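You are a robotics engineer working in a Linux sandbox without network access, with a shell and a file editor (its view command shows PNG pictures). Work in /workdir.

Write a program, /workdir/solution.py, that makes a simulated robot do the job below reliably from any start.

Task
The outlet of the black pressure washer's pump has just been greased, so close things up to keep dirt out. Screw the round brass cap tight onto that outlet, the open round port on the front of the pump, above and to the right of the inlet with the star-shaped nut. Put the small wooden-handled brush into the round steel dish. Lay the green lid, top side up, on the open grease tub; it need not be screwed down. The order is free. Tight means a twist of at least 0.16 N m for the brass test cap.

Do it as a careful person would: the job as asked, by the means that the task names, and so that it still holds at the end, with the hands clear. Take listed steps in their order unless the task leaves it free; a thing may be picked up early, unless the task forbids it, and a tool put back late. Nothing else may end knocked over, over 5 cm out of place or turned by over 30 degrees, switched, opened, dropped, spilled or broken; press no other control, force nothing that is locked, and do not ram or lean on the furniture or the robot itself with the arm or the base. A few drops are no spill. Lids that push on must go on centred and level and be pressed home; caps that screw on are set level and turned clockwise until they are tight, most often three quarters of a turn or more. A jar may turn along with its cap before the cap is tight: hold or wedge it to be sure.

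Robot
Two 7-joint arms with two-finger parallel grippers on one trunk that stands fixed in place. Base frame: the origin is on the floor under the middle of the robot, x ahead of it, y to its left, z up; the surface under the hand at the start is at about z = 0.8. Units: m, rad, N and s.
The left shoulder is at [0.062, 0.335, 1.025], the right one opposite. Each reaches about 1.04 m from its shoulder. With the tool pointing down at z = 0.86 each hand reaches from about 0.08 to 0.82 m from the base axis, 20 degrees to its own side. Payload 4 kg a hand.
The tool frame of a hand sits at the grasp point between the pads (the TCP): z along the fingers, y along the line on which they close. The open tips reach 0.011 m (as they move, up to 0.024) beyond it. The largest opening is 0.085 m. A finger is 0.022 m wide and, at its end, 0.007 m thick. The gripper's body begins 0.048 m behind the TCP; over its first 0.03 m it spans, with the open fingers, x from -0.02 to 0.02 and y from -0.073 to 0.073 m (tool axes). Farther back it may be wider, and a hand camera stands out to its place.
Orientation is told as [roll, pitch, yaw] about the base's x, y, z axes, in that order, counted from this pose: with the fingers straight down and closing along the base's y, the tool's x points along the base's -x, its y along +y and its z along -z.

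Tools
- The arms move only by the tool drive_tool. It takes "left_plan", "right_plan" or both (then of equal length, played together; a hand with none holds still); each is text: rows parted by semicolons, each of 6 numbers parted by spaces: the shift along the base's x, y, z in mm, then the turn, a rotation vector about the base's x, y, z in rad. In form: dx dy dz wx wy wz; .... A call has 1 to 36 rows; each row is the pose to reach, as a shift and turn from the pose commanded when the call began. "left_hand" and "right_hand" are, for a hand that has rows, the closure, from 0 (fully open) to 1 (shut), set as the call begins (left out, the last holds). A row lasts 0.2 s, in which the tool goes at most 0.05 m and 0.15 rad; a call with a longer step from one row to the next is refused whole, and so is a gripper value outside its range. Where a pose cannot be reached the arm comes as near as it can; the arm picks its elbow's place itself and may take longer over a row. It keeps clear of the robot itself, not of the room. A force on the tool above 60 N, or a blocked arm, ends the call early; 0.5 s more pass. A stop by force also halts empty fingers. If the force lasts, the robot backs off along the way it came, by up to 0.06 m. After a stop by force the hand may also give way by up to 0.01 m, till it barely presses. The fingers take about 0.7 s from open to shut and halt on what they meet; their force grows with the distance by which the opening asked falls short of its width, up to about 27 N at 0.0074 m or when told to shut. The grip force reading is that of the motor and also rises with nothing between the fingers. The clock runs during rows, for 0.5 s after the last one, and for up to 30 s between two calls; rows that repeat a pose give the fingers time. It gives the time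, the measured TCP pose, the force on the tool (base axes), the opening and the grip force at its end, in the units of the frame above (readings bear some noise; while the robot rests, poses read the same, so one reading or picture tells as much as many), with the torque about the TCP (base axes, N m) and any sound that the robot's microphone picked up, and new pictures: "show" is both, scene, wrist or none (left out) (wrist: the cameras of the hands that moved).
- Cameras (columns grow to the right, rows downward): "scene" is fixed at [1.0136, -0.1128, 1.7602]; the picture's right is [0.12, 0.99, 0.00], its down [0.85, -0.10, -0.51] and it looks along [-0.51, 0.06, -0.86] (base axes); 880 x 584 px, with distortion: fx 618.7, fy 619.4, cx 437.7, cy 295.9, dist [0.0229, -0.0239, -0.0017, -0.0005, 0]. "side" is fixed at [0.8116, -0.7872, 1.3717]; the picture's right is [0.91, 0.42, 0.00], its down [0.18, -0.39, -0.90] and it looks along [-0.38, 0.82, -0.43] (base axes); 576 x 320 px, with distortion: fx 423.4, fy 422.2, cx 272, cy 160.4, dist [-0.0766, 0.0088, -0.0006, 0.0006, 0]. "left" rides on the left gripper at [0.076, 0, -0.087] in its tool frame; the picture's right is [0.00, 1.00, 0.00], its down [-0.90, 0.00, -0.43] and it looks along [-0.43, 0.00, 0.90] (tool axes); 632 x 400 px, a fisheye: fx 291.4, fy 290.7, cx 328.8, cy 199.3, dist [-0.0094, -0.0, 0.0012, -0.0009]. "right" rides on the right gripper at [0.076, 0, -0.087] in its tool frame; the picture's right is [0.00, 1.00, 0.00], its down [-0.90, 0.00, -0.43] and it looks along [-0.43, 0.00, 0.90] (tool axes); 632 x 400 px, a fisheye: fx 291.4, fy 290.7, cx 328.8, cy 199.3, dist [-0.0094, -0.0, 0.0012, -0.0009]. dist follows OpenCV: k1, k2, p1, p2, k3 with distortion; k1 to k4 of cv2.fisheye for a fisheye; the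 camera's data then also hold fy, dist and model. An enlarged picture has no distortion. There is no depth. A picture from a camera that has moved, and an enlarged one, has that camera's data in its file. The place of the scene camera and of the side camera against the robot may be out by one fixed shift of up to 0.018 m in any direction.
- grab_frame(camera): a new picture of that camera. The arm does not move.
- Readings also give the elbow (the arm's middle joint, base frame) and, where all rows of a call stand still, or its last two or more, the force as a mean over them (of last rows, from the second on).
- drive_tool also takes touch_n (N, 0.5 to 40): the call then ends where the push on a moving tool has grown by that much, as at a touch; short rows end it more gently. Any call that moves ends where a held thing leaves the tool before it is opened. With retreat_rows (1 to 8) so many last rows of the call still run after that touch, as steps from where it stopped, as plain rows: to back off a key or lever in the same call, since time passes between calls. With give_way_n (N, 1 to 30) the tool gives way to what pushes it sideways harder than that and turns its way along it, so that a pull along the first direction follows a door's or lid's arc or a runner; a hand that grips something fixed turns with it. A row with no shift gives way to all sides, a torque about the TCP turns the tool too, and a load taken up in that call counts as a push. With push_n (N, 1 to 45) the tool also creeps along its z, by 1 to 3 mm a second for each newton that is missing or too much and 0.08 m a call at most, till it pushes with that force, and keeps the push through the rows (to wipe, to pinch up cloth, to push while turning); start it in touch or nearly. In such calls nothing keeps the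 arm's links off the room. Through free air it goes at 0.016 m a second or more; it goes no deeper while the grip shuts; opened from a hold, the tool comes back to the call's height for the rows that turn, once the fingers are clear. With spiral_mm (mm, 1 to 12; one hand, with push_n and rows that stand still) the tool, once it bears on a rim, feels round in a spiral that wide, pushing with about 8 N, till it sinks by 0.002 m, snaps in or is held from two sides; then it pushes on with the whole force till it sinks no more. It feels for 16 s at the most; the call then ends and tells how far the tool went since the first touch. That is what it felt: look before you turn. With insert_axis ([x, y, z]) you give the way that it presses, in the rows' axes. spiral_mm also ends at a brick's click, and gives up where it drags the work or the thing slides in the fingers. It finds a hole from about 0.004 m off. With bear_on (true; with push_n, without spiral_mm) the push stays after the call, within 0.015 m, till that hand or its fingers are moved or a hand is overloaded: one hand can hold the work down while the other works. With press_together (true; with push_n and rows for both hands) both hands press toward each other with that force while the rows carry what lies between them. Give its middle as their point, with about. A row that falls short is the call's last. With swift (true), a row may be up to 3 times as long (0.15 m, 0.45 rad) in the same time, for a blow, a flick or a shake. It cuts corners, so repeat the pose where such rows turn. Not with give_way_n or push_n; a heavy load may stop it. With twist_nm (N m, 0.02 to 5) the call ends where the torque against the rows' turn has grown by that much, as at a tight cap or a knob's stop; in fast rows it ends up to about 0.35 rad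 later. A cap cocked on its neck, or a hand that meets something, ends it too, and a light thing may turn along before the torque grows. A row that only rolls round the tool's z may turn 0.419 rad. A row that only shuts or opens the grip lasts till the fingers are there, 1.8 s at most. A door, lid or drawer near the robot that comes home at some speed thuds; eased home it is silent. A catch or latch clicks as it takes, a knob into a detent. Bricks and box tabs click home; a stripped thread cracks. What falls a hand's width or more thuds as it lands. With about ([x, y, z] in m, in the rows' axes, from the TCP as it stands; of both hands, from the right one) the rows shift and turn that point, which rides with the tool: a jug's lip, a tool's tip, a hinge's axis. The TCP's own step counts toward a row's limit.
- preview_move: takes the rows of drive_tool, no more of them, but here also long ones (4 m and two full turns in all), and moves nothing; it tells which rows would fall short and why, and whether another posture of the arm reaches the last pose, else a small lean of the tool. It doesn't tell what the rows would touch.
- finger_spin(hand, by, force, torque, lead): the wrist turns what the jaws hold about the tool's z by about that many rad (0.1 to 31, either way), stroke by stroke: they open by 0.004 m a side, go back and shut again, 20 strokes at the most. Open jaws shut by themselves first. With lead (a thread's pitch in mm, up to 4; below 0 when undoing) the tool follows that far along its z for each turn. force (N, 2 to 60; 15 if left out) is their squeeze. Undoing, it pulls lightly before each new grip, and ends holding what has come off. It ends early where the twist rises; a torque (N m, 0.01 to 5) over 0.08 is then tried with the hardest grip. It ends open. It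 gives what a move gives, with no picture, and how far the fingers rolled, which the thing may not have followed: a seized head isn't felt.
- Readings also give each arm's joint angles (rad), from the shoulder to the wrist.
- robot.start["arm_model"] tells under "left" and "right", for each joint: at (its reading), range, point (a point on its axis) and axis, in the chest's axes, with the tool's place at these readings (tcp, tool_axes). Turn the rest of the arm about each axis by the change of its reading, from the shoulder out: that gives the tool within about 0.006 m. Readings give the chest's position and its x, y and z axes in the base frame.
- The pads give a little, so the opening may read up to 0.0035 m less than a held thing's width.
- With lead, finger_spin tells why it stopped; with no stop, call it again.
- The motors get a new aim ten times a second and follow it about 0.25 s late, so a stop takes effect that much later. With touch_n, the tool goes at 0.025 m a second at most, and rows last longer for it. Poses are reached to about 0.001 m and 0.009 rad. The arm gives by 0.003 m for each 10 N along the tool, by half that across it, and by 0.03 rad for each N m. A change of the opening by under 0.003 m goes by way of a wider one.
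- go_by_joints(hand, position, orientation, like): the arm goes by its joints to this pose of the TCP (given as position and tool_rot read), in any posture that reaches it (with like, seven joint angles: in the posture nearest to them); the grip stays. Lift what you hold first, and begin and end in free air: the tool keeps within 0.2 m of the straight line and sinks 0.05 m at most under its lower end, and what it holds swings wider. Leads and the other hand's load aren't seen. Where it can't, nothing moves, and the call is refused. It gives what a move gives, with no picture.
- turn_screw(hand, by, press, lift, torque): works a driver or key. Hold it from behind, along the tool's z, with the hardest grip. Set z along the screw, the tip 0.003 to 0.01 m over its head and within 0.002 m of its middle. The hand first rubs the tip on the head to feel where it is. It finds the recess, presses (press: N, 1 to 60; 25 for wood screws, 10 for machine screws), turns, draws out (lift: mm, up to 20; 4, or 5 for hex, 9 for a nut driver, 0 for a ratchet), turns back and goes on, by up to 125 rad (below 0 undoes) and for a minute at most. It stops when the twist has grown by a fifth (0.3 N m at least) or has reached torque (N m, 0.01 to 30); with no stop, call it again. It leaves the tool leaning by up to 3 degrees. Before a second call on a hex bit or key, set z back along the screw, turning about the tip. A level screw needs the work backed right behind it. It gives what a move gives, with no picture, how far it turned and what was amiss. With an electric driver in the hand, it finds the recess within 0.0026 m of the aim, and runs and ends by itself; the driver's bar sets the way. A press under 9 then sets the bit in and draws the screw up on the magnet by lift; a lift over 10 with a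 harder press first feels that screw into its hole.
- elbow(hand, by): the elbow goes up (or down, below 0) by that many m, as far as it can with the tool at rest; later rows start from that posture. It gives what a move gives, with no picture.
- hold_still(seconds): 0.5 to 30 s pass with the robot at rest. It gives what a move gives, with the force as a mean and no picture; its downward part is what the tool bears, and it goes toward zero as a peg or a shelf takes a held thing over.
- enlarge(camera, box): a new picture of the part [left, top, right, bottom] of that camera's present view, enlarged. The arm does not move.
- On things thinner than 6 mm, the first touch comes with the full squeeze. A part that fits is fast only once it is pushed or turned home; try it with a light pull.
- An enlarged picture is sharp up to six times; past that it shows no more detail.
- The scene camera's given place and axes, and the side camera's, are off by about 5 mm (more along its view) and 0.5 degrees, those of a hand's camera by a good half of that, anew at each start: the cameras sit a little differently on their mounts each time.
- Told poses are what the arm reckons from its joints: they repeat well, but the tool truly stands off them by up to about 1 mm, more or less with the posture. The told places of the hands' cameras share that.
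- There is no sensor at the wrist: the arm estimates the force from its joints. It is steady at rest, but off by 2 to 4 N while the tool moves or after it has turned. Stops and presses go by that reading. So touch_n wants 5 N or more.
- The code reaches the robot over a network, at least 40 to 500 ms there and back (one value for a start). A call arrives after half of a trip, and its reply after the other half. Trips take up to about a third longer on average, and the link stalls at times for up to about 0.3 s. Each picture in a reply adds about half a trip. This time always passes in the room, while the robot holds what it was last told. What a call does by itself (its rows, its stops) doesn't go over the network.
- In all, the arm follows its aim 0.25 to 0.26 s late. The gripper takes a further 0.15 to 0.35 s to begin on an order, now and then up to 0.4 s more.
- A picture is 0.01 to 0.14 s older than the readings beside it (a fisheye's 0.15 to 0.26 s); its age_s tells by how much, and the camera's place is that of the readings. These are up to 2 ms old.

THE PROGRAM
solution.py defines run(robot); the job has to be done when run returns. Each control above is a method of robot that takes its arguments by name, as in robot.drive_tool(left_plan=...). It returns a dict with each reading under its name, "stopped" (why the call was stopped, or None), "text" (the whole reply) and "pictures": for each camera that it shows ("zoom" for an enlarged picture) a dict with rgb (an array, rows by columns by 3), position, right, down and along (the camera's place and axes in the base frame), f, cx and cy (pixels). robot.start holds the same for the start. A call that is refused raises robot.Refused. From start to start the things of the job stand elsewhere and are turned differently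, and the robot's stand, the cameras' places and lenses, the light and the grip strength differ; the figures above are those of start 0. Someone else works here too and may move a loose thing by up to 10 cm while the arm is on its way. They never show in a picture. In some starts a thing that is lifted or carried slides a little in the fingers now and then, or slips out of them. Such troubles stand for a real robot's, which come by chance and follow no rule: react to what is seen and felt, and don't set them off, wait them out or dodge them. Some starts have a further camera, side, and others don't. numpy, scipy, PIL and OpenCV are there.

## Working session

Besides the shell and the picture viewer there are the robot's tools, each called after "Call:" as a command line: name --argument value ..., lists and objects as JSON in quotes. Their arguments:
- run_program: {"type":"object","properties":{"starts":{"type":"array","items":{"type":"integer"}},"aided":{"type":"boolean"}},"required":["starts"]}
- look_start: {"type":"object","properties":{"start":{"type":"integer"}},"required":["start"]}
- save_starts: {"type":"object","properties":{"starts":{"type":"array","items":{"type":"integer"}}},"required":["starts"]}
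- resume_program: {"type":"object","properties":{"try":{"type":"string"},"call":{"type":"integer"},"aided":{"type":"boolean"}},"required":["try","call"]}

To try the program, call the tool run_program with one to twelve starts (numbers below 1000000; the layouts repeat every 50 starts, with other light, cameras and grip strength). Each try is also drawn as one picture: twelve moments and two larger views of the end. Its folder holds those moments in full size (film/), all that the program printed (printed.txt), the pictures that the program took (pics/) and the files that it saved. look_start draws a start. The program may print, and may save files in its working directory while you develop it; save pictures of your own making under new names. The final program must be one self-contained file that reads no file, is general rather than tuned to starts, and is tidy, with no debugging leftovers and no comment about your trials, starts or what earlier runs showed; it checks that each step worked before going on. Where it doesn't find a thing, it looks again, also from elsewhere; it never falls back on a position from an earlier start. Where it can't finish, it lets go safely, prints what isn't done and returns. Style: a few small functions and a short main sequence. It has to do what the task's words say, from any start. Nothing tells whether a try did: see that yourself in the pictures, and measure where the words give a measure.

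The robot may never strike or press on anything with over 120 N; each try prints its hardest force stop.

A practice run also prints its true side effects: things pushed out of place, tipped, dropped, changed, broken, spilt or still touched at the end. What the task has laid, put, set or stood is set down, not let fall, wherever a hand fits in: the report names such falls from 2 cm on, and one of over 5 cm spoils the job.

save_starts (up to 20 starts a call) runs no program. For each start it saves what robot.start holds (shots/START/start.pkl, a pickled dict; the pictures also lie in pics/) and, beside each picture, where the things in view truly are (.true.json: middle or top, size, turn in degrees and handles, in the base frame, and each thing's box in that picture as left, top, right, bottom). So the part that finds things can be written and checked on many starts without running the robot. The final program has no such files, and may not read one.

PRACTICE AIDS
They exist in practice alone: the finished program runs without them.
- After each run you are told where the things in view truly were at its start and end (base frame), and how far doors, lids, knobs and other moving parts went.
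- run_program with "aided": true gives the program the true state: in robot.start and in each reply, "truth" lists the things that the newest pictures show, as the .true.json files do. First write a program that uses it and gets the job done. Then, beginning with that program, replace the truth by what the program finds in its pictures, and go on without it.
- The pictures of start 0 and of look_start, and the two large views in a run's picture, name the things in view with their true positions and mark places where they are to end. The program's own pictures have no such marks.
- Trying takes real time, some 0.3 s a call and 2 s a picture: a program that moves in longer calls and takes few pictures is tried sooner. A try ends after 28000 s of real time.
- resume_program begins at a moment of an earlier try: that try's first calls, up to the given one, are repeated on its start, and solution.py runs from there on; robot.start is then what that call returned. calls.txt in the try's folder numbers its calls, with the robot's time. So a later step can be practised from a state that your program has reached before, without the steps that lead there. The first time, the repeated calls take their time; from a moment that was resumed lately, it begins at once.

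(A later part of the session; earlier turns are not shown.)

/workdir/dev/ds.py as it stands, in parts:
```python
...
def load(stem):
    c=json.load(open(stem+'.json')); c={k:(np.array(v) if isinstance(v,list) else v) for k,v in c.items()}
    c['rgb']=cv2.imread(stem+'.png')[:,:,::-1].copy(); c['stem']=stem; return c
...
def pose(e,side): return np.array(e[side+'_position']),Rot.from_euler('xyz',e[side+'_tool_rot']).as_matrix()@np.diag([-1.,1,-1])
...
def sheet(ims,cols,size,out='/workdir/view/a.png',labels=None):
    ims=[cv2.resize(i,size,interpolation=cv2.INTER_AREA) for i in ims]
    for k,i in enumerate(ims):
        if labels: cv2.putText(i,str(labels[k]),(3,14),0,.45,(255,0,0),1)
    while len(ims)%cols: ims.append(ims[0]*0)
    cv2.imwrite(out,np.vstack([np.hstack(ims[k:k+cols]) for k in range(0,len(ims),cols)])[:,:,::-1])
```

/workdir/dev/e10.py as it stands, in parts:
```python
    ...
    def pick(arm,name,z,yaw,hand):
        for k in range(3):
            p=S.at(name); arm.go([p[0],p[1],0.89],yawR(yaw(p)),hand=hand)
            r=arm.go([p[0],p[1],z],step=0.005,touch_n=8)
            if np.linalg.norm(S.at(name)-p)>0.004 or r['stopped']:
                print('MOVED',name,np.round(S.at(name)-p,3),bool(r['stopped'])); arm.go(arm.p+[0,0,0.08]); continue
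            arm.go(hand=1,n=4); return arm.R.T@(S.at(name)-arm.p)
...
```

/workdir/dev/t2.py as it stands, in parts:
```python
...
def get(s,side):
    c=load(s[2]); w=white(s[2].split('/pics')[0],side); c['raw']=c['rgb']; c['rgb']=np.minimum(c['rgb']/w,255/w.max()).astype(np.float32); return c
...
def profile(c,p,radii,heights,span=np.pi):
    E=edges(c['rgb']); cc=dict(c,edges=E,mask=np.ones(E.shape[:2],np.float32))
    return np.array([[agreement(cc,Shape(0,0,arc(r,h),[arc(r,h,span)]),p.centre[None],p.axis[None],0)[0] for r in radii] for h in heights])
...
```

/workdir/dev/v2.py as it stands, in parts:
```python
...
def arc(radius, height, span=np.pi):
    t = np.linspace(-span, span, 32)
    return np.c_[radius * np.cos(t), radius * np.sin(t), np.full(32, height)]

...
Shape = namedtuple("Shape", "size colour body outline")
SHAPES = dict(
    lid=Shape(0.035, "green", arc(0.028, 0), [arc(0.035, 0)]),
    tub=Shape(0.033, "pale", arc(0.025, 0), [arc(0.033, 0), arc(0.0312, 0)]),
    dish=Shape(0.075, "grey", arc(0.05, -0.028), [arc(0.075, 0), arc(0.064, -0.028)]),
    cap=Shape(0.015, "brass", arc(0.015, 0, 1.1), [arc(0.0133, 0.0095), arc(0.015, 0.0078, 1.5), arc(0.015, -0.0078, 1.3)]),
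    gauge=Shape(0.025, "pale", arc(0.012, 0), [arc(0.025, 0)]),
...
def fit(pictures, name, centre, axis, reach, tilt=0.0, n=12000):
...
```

```bash
cd /workdir; cat dev/v2.py dev/t2.py dev/t3.py dev/ds.py dev/spy.py dev/lg.py dev/e8.py
```

```text
from collections import namedtuple
import cv2
import numpy as np
from scipy import ndimage
from scipy.spatial.transform import Rotation
X, Y, Z = np.eye(3)
BENCH = 0.80
Pose = namedtuple("Pose", "centre axis score")

def unit(v):
    return v / (np.linalg.norm(v, axis=-1, keepdims=True) + 1e-12)

def project(pic, points):
    view = np.array([pic["right"], pic["down"], pic["along"]])
    x, y, z = np.moveaxis((points - pic["position"]) @ view.T, -1, 0)
    k = pic.get("dist", np.zeros(5))
    r = np.hypot(x, y) + 1e-9
    if pic.get("model") == "fisheye":
        t = np.arctan2(r, z)
        scale = t * np.polyval([*k[::-1], 1], t * t) / r
    else:
        t = r / np.maximum(z, 1e-3)
        scale = t * np.polyval([k[1], k[0], 1], np.minimum(t * t, 1)) / r
    return np.stack([pic["f"] * x * scale + pic["cx"], pic.get("fy", pic["f"]) * y * scale + pic["cy"]], -1)

def lookup(image, pixels):
    return cv2.remap(image, pixels.astype(np.float32), None, cv2.INTER_LINEAR)

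def edges(rgb):
    gy, gx = np.gradient(cv2.GaussianBlur(np.sqrt(rgb + 10), (0, 0), 1.0), axis=(0, 1))
    power = (gx * gx + gy * gy).sum(-1)
    field = np.dstack([(gx * gx - gy * gy).sum(-1), (2 * gx * gy).sum(-1)])
    return field / (power + 8 * np.median(power) + 0.003)[..., None]

def white_point(rgb):
    rgb = rgb.reshape(-1, 3).astype(np.float32)
    grey = rgb[(rgb.min(1) > 40) & (rgb.max(1) < 250) & (rgb.max(1) < 1.3 * rgb.min(1))]
    return np.median(grey / grey.mean(1, keepdims=True), 0)

def coloured(rgb, colour):
    r, g, b = np.moveaxis(cv2.GaussianBlur(rgb, (0, 0), 0.8), -1, 0)
    green, warm = np.minimum(g - r, 2.5 * (g - b)) / (g + 20), (r - b) / (r + b + 20)
    masks = dict(green=green > 0.06, brass=(warm > 0.12) & (g > 0.7 * r), wood=(warm > 0.14) & (g < 0.8 * r),
                 pale=(green < 0.06) & (abs(warm) < 0.15) & (g > 60), grey=abs(warm) < 0.2)
    return masks[colour].astype(np.float32)

def arc(radius, height, span=np.pi):
    t = np.linspace(-span, span, 32)
    return np.c_[radius * np.cos(t), radius * np.sin(t), np.full(32, height)]

def line(side, start, end):
    return np.linspace([0, side, start], [0, side, end], 32)

Shape = namedtuple("Shape", "size colour body outline")
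SHAPES = dict(
    lid=Shape(0.035, "green", arc(0.028, 0), [arc(0.035, 0)]),
    tub=Shape(0.033, "pale", arc(0.025, 0), [arc(0.033, 0), arc(0.0312, 0)]),
    dish=Shape(0.075, "grey", arc(0.05, -0.028), [arc(0.075, 0), arc(0.064, -0.028)]),
    cap=Shape(0.015, "brass", arc(0.015, 0, 1.1), [arc(0.0133, 0.0095), arc(0.015, 0.0078, 1.5), arc(0.015, -0.0078, 1.3)]),
    gauge=Shape(0.025, "pale", arc(0.012, 0), [arc(0.025, 0)]),
    outlet=Shape(0.011, "grey", arc(0.01, 0), [arc(0.0086, 0), arc(0.0109, 0)]),
)

def frames(pic, centres, axes):
    side = unit(np.cross(axes, pic["position"] - centres))
    return np.stack([np.cross(side, axes), side, axes], -2)

def agreement(pic, shape, centres, axes, blur):
    """How well a picture shows the shape's outline and colour at each of the poses."""
    points = np.concatenate([shape.body, *shape.outline])
    pixels = project(pic, centres[:, None] + points @ frames(pic, centres, axes))
    body, outline = pixels[:, :32], pixels[:, 32:]
    dx, dy = unit(np.gradient(outline.reshape(-1, 32, 2), axis=1)).reshape(len(centres), -1, 2).transpose(2, 0, 1)
    sigma = max(0.6, blur * pic["f"] / np.linalg.norm(centres.mean(0) - pic["position"]))
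    field = lookup(cv2.GaussianBlur(pic["edges"], (0, 0), sigma), outline)
    along = (field[..., 0] * (dy * dy - dx * dx) - field[..., 1] * 2 * dx * dy).mean(1)
    return along * (0.2 + 0.8 * lookup(pic["mask"], body).mean(1))

def fit(pictures, name, centre, axis, reach, tilt=0.0, n=12000):
    shape, rng = SHAPES[name], np.random.default_rng(0)
    pictures = [dict(pic, edges=edges(pic["rgb"]), mask=coloured(pic["rgb"], shape.colour)) for pic in pictures]
    limit = np.r_[np.broadcast_to(reach, 3), tilt, tilt, tilt]
    tries = rng.uniform(-limit, limit, (n, 6))
    for blur in np.geomspace(shape.size / 10, shape.size / 300, 24):
        centres, axes = centre + tries[:, :3], Rotation.from_rotvec(np.cross(axis, tries[:, 3:])).apply(axis)
        scores = np.mean([agreement(pic, shape, centres, axes, blur) for pic in pictures], 0)
        best = tries[np.argsort(scores)[-50:]]
        a, b, c = rng.choice(best, (3, 600))
        jitter = rng.normal(0, blur / 2, a.shape) / [1, 1, 1, shape.size, shape.size, shape.size]
        tries = np.r_[best, np.clip(a + 0.5 * (b - c) + jitter, -limit, limit)]
    i = scores.argmax()
    return Pose(centres[i], axes[i], scores[i])
import sys,time; sys.path.insert(0,'/workdir/dev')
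from v2 import *; from ds import *
import functools
@functools.lru_cache(None)
def white(run,side): return white_point(load(f'{run}/pics/000_{side}')['rgb'])
def get(s,side):
    c=load(s[2]); w=white(s[2].split('/pics')[0],side); c['raw']=c['rgb']; c['rgb']=np.minimum(c['rgb']/w,255/w.max()).astype(np.float32); return c
def draw(c,name,p):
    im=c['raw'].copy(); sh=SHAPES[name]; F=frames(c,p.centre[None],p.axis[None])[0]
    for o in sh.outline:
        for u,v in project(c,p.centre+o@F): cv2.circle(im,(int(round(u*8)),int(round(v*8))),16,(255,0,0),-1,shift=3)
    return im
def profile(c,p,radii,heights,span=np.pi):
    E=edges(c['rgb']); cc=dict(c,edges=E,mask=np.ones(E.shape[:2],np.float32))
    return np.array([[agreement(cc,Shape(0,0,arc(r,h),[arc(r,h,span)]),p.centre[None],p.axis[None],0)[0] for r in radii] for h in heights])
TOP=dict(lid=0.0055,tub=0.02,dish=0.021,cap=0)
from t2 import *
ims=[]
for name,tags,side,reach,tilt in (('lid',['lid-hover','lid-down','lid-done','lid-fallen'],'left',0.03,1.0),('tub',['tub-hover'],'left',0.02,0),('dish',['dish-hover'],'right',0.02,0),('cap',['cap-hover','cap-down'],'right',0.012,0)):
  for tag in tags:
    errs=[];sc=[];tl=[];t=time.time()
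    for s in pick('runs/01[23]*',[tag],['zoom']):
        c=get(s,side); P=np.array(s[3][name]['centre'])+Z*TOP[name]; tp,R=pose(s[4],side)
        if np.linalg.norm((tp-P)[:2])>0.04: continue
        p=fit([c],name,P+[0.004,-0.003,0],Z,reach,tilt); errs.append((p.centre-P)@R*1000); sc.append(p.score); tl.append(np.degrees(np.arccos(min(1,p.axis[2])))-s[3][name]['tilt']*(name=='lid'))
        if len(errs)<=3: ims.append(draw(c,name,p))
    print(tag,'t%.1f'%((time.time()-t)/len(errs)),'mean',np.mean(errs,0).round(1),'sd',np.std(errs,0).round(1),'score',np.round([min(sc),np.mean(sc)],2),'tilt',np.round(tl,1).tolist())
sheet(ims,6,(260,260))
import pickle,glob,json,cv2,numpy as np,os
from scipy.spatial.transform import Rotation as Rot
def load(stem):
    c=json.load(open(stem+'.json')); c={k:(np.array(v) if isinstance(v,list) else v) for k,v in c.items()}
    c['rgb']=cv2.imread(stem+'.png')[:,:,::-1].copy(); c['stem']=stem; return c
def shots(run):
    """(tag, camera, stem, truth, entry with poses) for each picture of a spied run"""
    L=pickle.load(open(run+'/log.pkl','rb')); fs=sorted(glob.glob(run+'/pics/*.png')); out=[]; T={}; last=None
    groups={}
    for f in fs: groups.setdefault(os.path.basename(f)[:3],[]).append(f)
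    groups=[groups[k] for k in sorted(groups)]; i=0
    for e in L:
        T={**T,**e['truth']}
        if 'left_position' in e: last=e
        if e['pics']:
            for f in groups[i]: out.append((e['tag'],os.path.basename(f)[4:-4],f[:-4],T,last))
            i+=1
    assert i==len(groups),(i,len(groups))
    return out
def pose(e,side): return np.array(e[side+'_position']),Rot.from_euler('xyz',e[side+'_tool_rot']).as_matrix()@np.diag([-1.,1,-1])
def pick(pattern,tags,cam):
    return [s for r in sorted(glob.glob(pattern)) if os.path.exists(r+'/log.pkl') for s in shots(r) if s[0] in tags and s[1] in cam]
def sheet(ims,cols,size,out='/workdir/view/a.png',labels=None):
    ims=[cv2.resize(i,size,interpolation=cv2.INTER_AREA) for i in ims]
    for k,i in enumerate(ims):
        if labels: cv2.putText(i,str(labels[k]),(3,14),0,.45,(255,0,0),1)
    while len(ims)%cols: ims.append(ims[0]*0)
    cv2.imwrite(out,np.vstack([np.hstack(ims[k:k+cols]) for k in range(0,len(ims),cols)])[:,:,::-1])

# ---------------------------------------------------------------- dev only
import pickle
NAMES={'lid of the grease tub':'lid','tub of silicone grease':'tub','steel parts dish':'dish','small grease brush':'brush','brass test cap':'cap','pressure washer':'washer'}
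class Spy:
    def __init__(s,robot):
        s._r=robot; s.start=robot.start; s.Refused=robot.Refused; s.log=[]; s.T={}; s.tag=''; s.n=0; s._note('start',{},robot.start)
    def _note(s,name,kw,r):
        t={NAMES[x['name']]:x for x in r.get('truth',[]) if x['name'] in NAMES}
        s.T.update(t)
        s.log.append(dict(n=s.n,call=name,tag=s.tag,kw={k:v for k,v in kw.items() if 'plan' not in k},truth=t,pics=list(r.get('pictures') or {}),**{k:v for k,v in r.items() if k not in('pictures','truth','arm_model')}))
        s.n+=1
    def __getattr__(s,name):
        f=getattr(s._r,name)
        def g(**kw):
            r=f(**kw); s._note(name,kw,r); return r
        return g
    def save(s): pickle.dump(s.log,open('log.pkl','wb'))
    def at(s,name): return np.array(s.T[name]['centre'])
_run=run
def run(robot):
    global SPY
    SPY=Spy(robot)
    try: _run(SPY)
    finally: SPY.save()
import pickle,sys,numpy as np
from scipy.spatial.transform import Rotation as Rot
L=pickle.load(open(sys.argv[1]+'/log.pkl','rb')); name=sys.argv[2]; side=sys.argv[3]
a,b=(int(sys.argv[4]),int(sys.argv[5])) if len(sys.argv)>4 else (0,10000)
for e in L[a:b]:
    if side+'_position' not in e: print(e['n'],e['call'],e['tag']); continue
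    p=np.array(e[side+'_position']); R=Rot.from_euler('xyz',e[side+'_tool_rot']).as_matrix()@np.diag([-1,1,-1])
    t=e['truth'].get(name)
    snd=[l for l in e.get('text','').split('\n') if 'sound' in l or 'heard' in l]
    print(e['n'],e['call'][:7],e['tag'],'t',e['time_s'],np.round(p,3),'w',e[side+'_gripper_width'],'g',e[side+'_grip_force'],t and (t['centre'],t['yaw'],t['tilt'],np.round(R.T@(t['centre']-p)*1000,1).tolist()),(e.get('stopped') or '')[:60],*snd)
def run(robot):
    A=Arm(robot,'right'); L=Arm(robot,'left'); A.log=L.log=lambda *a:None
    S=robot
    def yawR(a): return rz(a)@DOWN
    def look(arm,tag,P,half,full=True):
        S.tag=tag
        if full: c=robot.grab_frame(camera=arm.side)['pictures'][arm.side]
        else:
            c0=robot.start['pictures'][arm.side]; B=Arm(robot,arm.side); Q=arm.R@B.R.T
            c=dict(c0,position=arm.p+Q@(c0['position']-B.p),**{k:Q@c0[k] for k in ('right','down','along')})
        if half:
            u,v=project(c,P); h=c['f']*half/np.linalg.norm(P-c['position'])
            robot.enlarge(camera=arm.side,box=[int(max(0,u-h)),int(max(0,v-h)),int(min(632,u+h)),int(min(400,v+h))])
        S.tag=''
    def az(arm,p): return np.arctan2(p[1]-(0.335 if arm is L else -0.335),p[0]-0.062)
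    def hover(arm,name,z,yaw,hand,half,up):
        for k in range(4):
            p=S.at(name); arm.go([p[0],p[1],z],yawR(yaw(p)),hand=hand); look(arm,name+'-hover',p+[0,0,up],half)
            q=S.at(name)
            if np.linalg.norm(q-p)<0.004: return q
            print('MOVED',name,p,q,S.log[-1]['time_s'])
    def pick(arm,name,z,yaw,hand,half,up,zh=0.9):
        for k in range(3):
            p=hover(arm,name,zh,yaw,hand,half,up)
            r=arm.go([p[0],p[1],z],step=0.005,touch_n=8)
            look(arm,name+'-down',p+[0,0,up],half,False)
            if np.linalg.norm(S.at(name)-p)>0.004 or r['stopped']:
                print('MOVED late',name,p,S.at(name),bool(r['stopped'])); arm.go(arm.p+[0,0,0.08]); continue
            arm.go(hand=1,n=4); None
            return arm.R.T@(S.at(name)-arm.p)
    def held(arm,name,tag,rel,half,up):
        look(arm,name+'-'+tag,arm.p+arm.R@(rel-[0,0,up]),half,False)
        now=arm.R.T@(S.at(name)-arm.p); w=arm.r[arm.side+'_gripper_width']
        if np.linalg.norm(now-rel)>0.0015: print('SLID',name,tag,np.round(now-rel,4),w,S.T[name]['centre'],S.T[name]['tilt'])
        return now if np.linalg.norm(now-rel)<0.02 else None
    A.go([0.33,-0.38,1.2],yawR(-0.5)); S.tag='park'; L.go([0.33,0.3,1.2],yawR(0.5),show='both'); look(A,'park',None,0)
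    # lid
    for k in range(2):
        ly=lambda p:az(L,p)+0.6
        hover(L,'lid',0.9,lambda p:az(L,p)+2.0,0,0.05,0.005)
        rel=pick(L,'lid',0.818,ly,0,0.05,0.005)
        if rel is None: continue
        L.go(L.p+[0,0,0.08]); rel=held(L,'lid','lift',rel,0.05,0.005)
        if rel is None: continue
        for j in range(3):
            t=S.at('tub'); R=yawR(ly(t)); L.go(np.r_[t[:2],0.9]-0.03*R[:,0],R); look(L,'tub-hover',t+[0,0,.02],0.05)
            if np.linalg.norm(S.at('tub')-t)<0.004: break
            print('MOVED tub',t,S.at('tub'))
        rel=held(L,'lid','over',rel,0.05,0.005)
        if rel is None: continue
        p=np.r_[t[:2],0.839]-R@rel
        L.go(p+[0,0,0.02],R); rel=held(L,'lid','above',rel,0.05,0.005)
        L.go(p-[0,0,0.01],R,step=0.0015,touch_n=6)
        L.go(hand=0,n=5); L.go(L.p+[0,0,0.07]); look(L,'lid-done',t+[0,0,.024],0.05)
        print('lid',np.round(S.at('lid')-S.at('tub'),4)); break
    L.go([0.33,0.35,1.2],yawR(0.5),hand=0)
    # brush
    for k in range(2):
        if np.linalg.norm((S.at('brush')-S.at('dish'))[:2])<0.07: break
        def by(p):
            a=np.radians(S.T['brush']['yaw']); hi=az(A,p)-0.1
            return hi-(hi-a)%np.pi
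        rel=pick(A,'brush',0.8255,by,0.6,0.085,0)
        if rel is None: continue
        A.go(A.p+[0,0,0.08]); rel=held(A,'brush','lift',rel,0.085,0)
        if rel is None: continue
        R=A.R.copy()
        for j in range(3):
            t=S.at('dish'); A.go(np.r_[t[:2],0.92],R); look(A,'dish-hover',t+[0,0,.02],0.095)
            if np.linalg.norm(S.at('dish')-t)<0.004: break
            print('MOVED dish',t,S.at('dish'))
        rel=held(A,'brush','over',rel,0.085,0)
        if rel is None: continue
        R=R@ry(-np.radians(8)); p=np.r_[t[:2],0.83]-R@rel
        A.go(p+[0,0,0.025],R); A.go(p-[0,0,0.015],R,step=0.0015,touch_n=5); z=S.at('brush')[2]
        A.go(hand=0.6,n=5); A.go(A.p+[0,0,0.07]); look(A,'brush-done',t,0.095)
        print('brush',z,np.round(S.at('brush')-S.at('dish'),4),S.T['brush']['foot_top_z']); break
    # outlet
    O=S.at('washer')+[-.074,.1235,.036]; H=ry(-np.pi/2)@DOWN
    A.go([0.45,-0.15,1.05],ry(-0.9)@yawR(-0.3),hand=0); look(A,'pump',None,0)
    A.go([0.45,0.0,1.05],ry(-0.9)@yawR(-0.3)); look(A,'pump',None,0)
    for roll in (0,0.8,1.57):
        A.go(O-[0.05,0,0],rx(roll)@H,hand=0); look(A,'outlet',O,0.022,roll==0)
    A.go([O[0]-0.2,O[1],1.0],ry(-0.7)@yawR(-0.8))
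    for k in range(2):
        hover(A,'cap',0.88,lambda p:az(A,p)-2.0,0.4,0.025,0.01)
        rel=pick(A,'cap',0.827,lambda p:az(A,p)-0.5,0.4,0.025,0.01,0.88)
        if rel is None: continue
        A.go(A.p+[0,0,0.09]); rel=held(A,'cap','lift',rel,0.025,0.01)
        if rel is None: continue
        R=rx(0.8)@H
        A.go([O[0]-0.15,O[1],O[2]],ry(-1.0)@yawR(-0.8)); rel=held(A,'cap','mid',rel,0.025,0.01)
        if rel is None: continue
        A.go(O-[0.06,0,0],R); look(A,'outlet-cap',O,0.022,False); rel=held(A,'cap','near',rel,0.025,0.01)
        if rel is None: A.go([O[0]-0.2,O[1],1.0],ry(-0.7)@yawR(-0.8)); continue
        A.go(O-[0.016,0,0]-R@rel,R); rel=held(A,'cap','close',rel,0.025,0.01)
        r=A.go(n=5,push_n=10,spiral_mm=4); print(str(r['stopped'])[30:60],np.round(S.at('cap')-O,4)); look(A,'cap-set',O,0.025,False)
        r=A.take(robot.finger_spin(hand='right',by=30,force=15,torque=0.25,lead=1.5)); print(str(r['stopped'])[:40],A.r['right_grip_force'],[l for l in r['text'].split('\n') if 'rolled' in l]); 
        A.go(A.p-[0.04,0,0]); look(A,'cap-done',O,0.025); print('cap',np.round(S.at('cap')-O,4),A.r['time_s']); break
```

```bash
cd /workdir; ls runs; ls shots | tr '\n' ' '; ls runs/012*1/pics | head -80; cat dev/e10.py | head -60
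```

```text
003_start0
004_start0
005_start0
006_start0
007_start0
008_start0
009_start0
010_start0
011_start1
011_start2
012_start2
012_start3
012_start4
012_start5
012_start6
012_start7
012_start8
012_start9
013_start10
013_start11
013_start12
013_start13
013_start14
013_start15
013_start16
013_start17
013_start18
013_start19
014_start1
014_start10
014_start14
014_start16
014_start20
014_start21
014_start7
014_start8
0 1 10 11 12 13 14 15 16 17 18 19 2 20 21 22 23 24 25 26 27 28 29 3 30 31 32 33 34 35 36 37 38 39 4 5 6 7 8 9 def run(robot):
    A=Arm(robot,'right'); L=Arm(robot,'left'); A.log=L.log=lambda *a:None
    S=robot
    def yawR(a): return rz(a)@DOWN
    def az(arm,p): return np.arctan2(p[1]-(0.335 if arm is L else -0.335),p[0]-0.062)
    def park(arm):
        s=1 if arm is L else -1
        arm.take(robot.go_by_joints(hand=arm.side,position=[0.45,0.36*s,1.15],orientation=[0,0,0.6*s],like=[0,0.3,0,1.3,0,1.55,2.5]))
    def pick(arm,name,z,yaw,hand):
        for k in range(3):
            p=S.at(name); arm.go([p[0],p[1],0.89],yawR(yaw(p)),hand=hand)
            r=arm.go([p[0],p[1],z],step=0.005,touch_n=8)
            if np.linalg.norm(S.at(name)-p)>0.004 or r['stopped']:
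                print('MOVED',name,np.round(S.at(name)-p,3),bool(r['stopped'])); arm.go(arm.p+[0,0,0.08]); continue
            arm.go(hand=1,n=4); return arm.R.T@(S.at(name)-arm.p)
    def carry(arm,name,rel,ways):
        for j,(p,R) in enumerate(ways):
            arm.go(p,R)
            now=arm.R.T@(S.at(name)-arm.p); w=arm.r[arm.side+'_gripper_width']
            tilt=S.T[name]['tilt']-np.degrees(np.arccos(np.clip(-arm.R[2,2],-1,1)))
            if np.linalg.norm(arm.p-p)>0.003 and not arm.r['stopped']: print('SHORT',S.n-1)
            if np.linalg.norm(now-rel)>0.0025: print('SLID',name,j,np.round((now-rel)*1000),w,arm.r[arm.side+'_grip_force'],'tilt',round(tilt),'call',S.n-1)
            if np.linalg.norm(now-rel)>0.018:
                arm.go(hand=0.3,n=8); print('  lies',S.T[name]['centre'],S.T[name]['tilt']); return False
            rel=now
        arm.go(arm.p-[0,0,0.035],step=0.002,touch_n=6); return True
    W=S.at('washer'); O=W+[-.074,.1235,.036]
    park(A); park(L)
    for k in range(4):
        rel=pick(A,'cap',0.827,lambda p:-1.57,0.4)
        if rel is None: break
        p=A.p.copy(); R=A.R.copy(); H=ry(-np.pi/2)@R
        out=[(p+[0,0,.06],R),(np.array([O[0]-0.18,O[1],0.9]),ry(-0.8)@R),(O-[0.14,0,0],H)]
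        ok=carry(A,'cap',rel,out+[(O-[0.045,0,0],H)]+out[::-1]+[(p+[0,0,0.015],R)])
        A.go(hand=0.4,n=3); A.go([min(A.p[0],O[0]-0.2),A.p[1],0.98],ry(-0.7)@R if not ok else R); A.go(None,R)
        if S.T['cap']['tilt']>3 or S.at('cap')[2]>0.812: break
    park(A)
    for k in range(3):
        rel=pick(L,'lid',0.818,lambda p:az(L,p)+0.6,0)
        if rel is None: break
        p=L.p.copy(); R=L.R.copy(); q=np.array([0.4,0.5 if p[1]<0.3 else 0.15,0.88])
        carry(L,'lid',rel,[(p+[0,0,.06],R),(q,yawR(az(L,q)+0.6)),(p+[0,0,.06],R),(p+[0,0,0.015],R)])
        L.go(hand=0,n=3); L.go(L.p+[0,0,.08])
        if S.T['lid']['tilt']>3: break
    park(L)
    def by(p):
        a=np.radians(S.T['brush']['yaw']); hi=az(A,p)-0.1
        return hi-(hi-a)%np.pi
    for k in range(3):
        rel=pick(A,'brush',0.8255,by,0.6)
        if rel is None: break
        p=A.p.copy(); R=A.R.copy(); q=np.array([p[0]-0.03,p[1]+0.15,0.885])
        carry(A,'brush',rel,[(p+[0,0,.06],R),(q,R),(p+[0,0,.06],R),(p+[0,0,0.015],R)])
        A.go(hand=0.6,n=3); A.go(A.p+[0,0,.08])
        if S.at('brush')[2]>0.807: break
    park(A)ls: cannot access 'runs/012*1/pics': No such file or directory
```

View /workdir/start0/pics/000_scene.png

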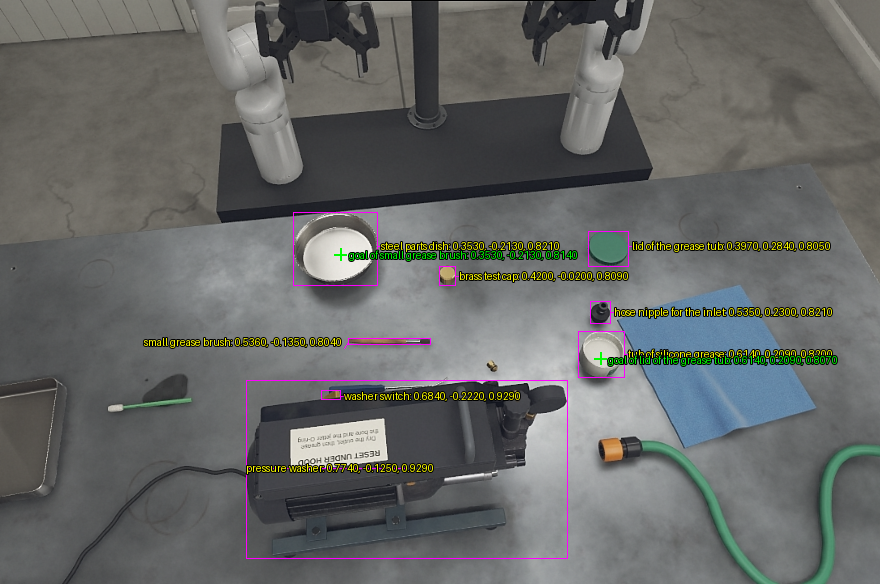

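View /workdir/start0/pics/000_right.png

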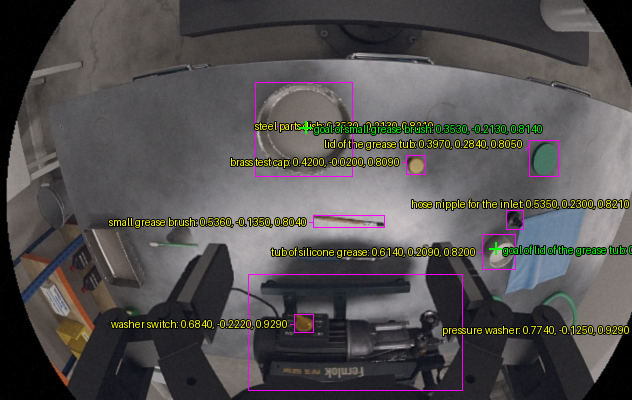

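```bash
cd /workdir/dev; cat > t4.py <<'E'
from t2 import *
import os; os.chdir('/workdir')
ims=[]
for tag in ['tub-hover','dish-hover','cap-hover','cap-down','outlet','lid-done','brush-hover','brush-done']:
    S=pick('runs/01[23]*',[tag],['zoom'])
    for s in S[::max(1,len(S)//4)][:4]: ims.append(load(s[2])['rgb'])
sheet(ims,8,(200,200))
E
python t4.py
```

```text
(no output)
```

View /workdir/view/a.png

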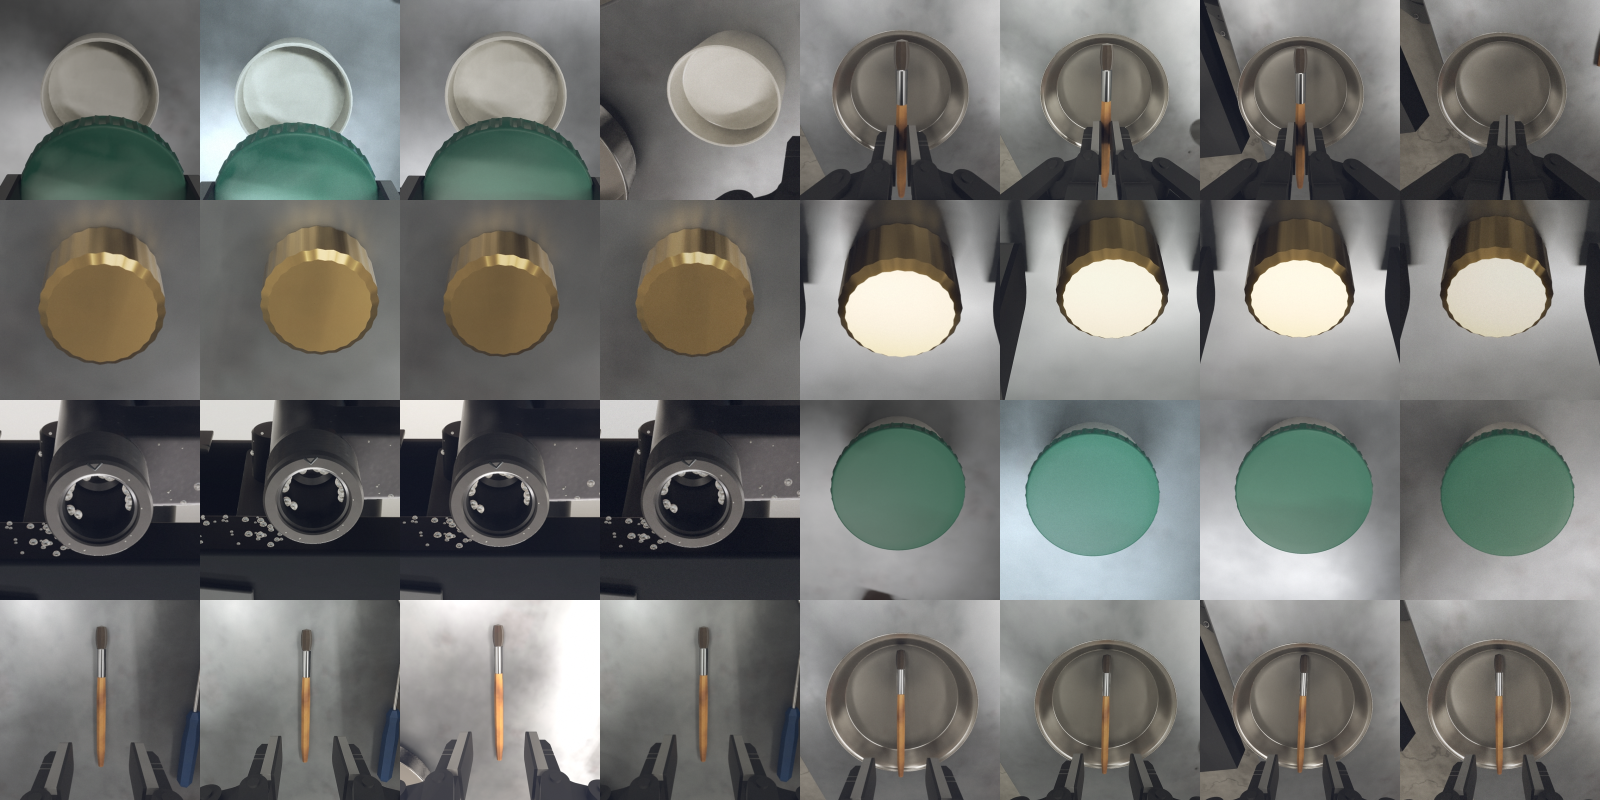

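```bash
cd /workdir/dev; cat > t5.py <<'E'
from t2 import *
import os,v2; os.chdir('/workdir')
np.set_printoptions(linewidth=250,suppress=True)
def prof(tag,name,side,top,r0,radii,heights,span=np.pi,col='grey',n=8):
    v2.SHAPES['x']=Shape(r0,col,arc(r0*.7,0),[arc(r0,0)])
    out=[];errs=[]
    for s in pick('runs/01[23]*',[tag],['zoom'])[:n]:
        c=get(s,side); tp,R=pose(s[4],side)
        P=np.array(s[3][name]['centre'])+top
        ax=-X if name=='washer' else Z
        p=fit([c],'x',P,ax,np.where(abs(ax)>0,0.00001,0.006),0,3000); errs.append(np.r_[(p.centre-P)@R*1000,p.score])
        out.append(profile(c,p,radii,heights,span))
    print(tag); print(np.round(errs,2).T); print('      ',np.round(np.array(radii)*1e4).astype(int))
    for h,row in zip(heights,np.mean(out,0)): print('%6.1f'%(h*1000),np.round(row*100).astype(int))
prof('tub-hover','tub','left',Z*.02,.0325,np.arange(.028,.0345,.0003),[0,-.004,-.008,-.010,-.012,-.014,-.016,-.02],col='pale')
prof('dish-hover','dish','right',Z*.021,.075,np.arange(.05,.079,.001),[0,-.004,-.02,-.024,-.028,-.032,-.036,-.040])
E
python t5.py
```

```text
tub-hover
[[ 3.99 -1.85  1.85  3.65  4.05  2.03 -0.58  0.59]
 [-0.68  0.57 -4.88  0.38  2.51 -1.29  6.05  3.62]
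 [-0.02 -0.02 -0.02  0.    0.01  0.    0.01 -0.02]
 [ 0.42  0.46  0.4   0.38  0.41  0.42  0.88  0.4 ]]
       [280 283 286 289 292 295 298 301 304 307 310 313 316 319 322 325 328 331 334 337 340 343]
   0.0 [12 15 14 14 14 14 14 15 27 46 48 33 33 33 46 59 51 29 14 10  9  7]
  -4.0 [16 15 13 13 14 14 14 20 29 30 27 27 25 32 41 42 39 35 31 28 24 18]
  -8.0 [18 17 18 17 16 17 23 30 31 28 26 23 27 31 30 29 30 29 27 26 25 21]
 -10.0 [15 17 18 18 18 23 28 30 28 29 26 28 31 30 27 27 29 27 24 23 22 22]
 -12.0 [16 16 15 16 21 28 30 28 29 28 26 31 33 30 27 28 28 26 23 23 22 18]
 -14.0 [18 17 17 17 18 23 28 30 30 27 31 34 31 29 27 29 29 26 24 22 20 17]
 -16.0 [13 13 14 16 21 23 22 24 31 34 36 35 33 29 28 30 30 26 23 22 19 15]
 -20.0 [13 13 15 18 19 17 17 16 17 23 30 35 36 39 36 35 36 31 25 21 18 14]
dish-hover
[[-2.27  1.38 -1.29  2.33 -2.88 -0.11 -1.49 -1.55]
 [ 0.25  1.76  4.34 -2.11  0.22  2.26 -0.83 -1.84]
 [ 0.01  0.01  0.01  0.02  0.    0.01 -0.01 -0.02]
 [ 0.67  0.62  0.73  0.67  0.61  0.66  0.53  0.51]]
       [500 510 520 530 540 550 560 570 580 590 600 610 620 630 640 650 660 670 680 690 700 710 720 730 740 750 760 770 780]
   0.0 [ 1 -1  1  1  1  3  2  1  3  5  5  8  8 10 12 10 11 10 15 27 38 55 42 32 46 63 36 18 10]
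  -4.0 [ 3  3  4  3  3  3  5  4  4  6  8  9  9 11 11 11 10  8 10 13 22 43 43 30 38 53 50 38 28]
 -20.0 [ 4  2  1  0 -1  1  5 10 18 26 29 28 28 27 17 12  3  1  4  4 11 18 19 17 20 26 25 23 22]
 -24.0 [ 6  6  7  5  3  2  0  1  8 19 28 36 36 37 32 16  5  2  3  5 10 14 15 14 17 22 22 19 18]
 -28.0 [ 4  7  8  7  8  6  4  2  6 12 16 24 35 42 49 30 12  7  8  5 10 13 12 11 14 20 18 16 15]
 -32.0 [ 1  3  6  9 11 10  8  8 11 13 15 16 19 27 47 43 22 16 17 13 14 14 10 10 12 16 16 13 13]
 -36.0 [ 0  2  3  5  8 10 11 10 14 18 20 19 19 16 30 34 29 24 24 22 22 19 14 12 12 16 14 10 12]
 -40.0 [ 0  1  3  4  5  7  9 12 16 21 22 23 22 21 25 22 20 22 26 27 28 28 20 17 16 18 15 10 10]
```

```bash
cd /workdir/dev; cat > t4.py <<'E'
from t2 import *
import os; os.chdir('/workdir')
ims=[]
S=pick('runs/01[23]*',['pump'],['right'])
for s in S[:4]: ims.append(load(s[2])['rgb'])
S=pick('runs/013*',['park'],['right','left','scene'])
print([s[1] for s in S[:4]])
for s in S[:2]: ims.append(load(s[2])['rgb'])
sheet(ims,2,(632,400))
E
python t4.py
```

```text
['right', 'scene', 'left', 'right']
```

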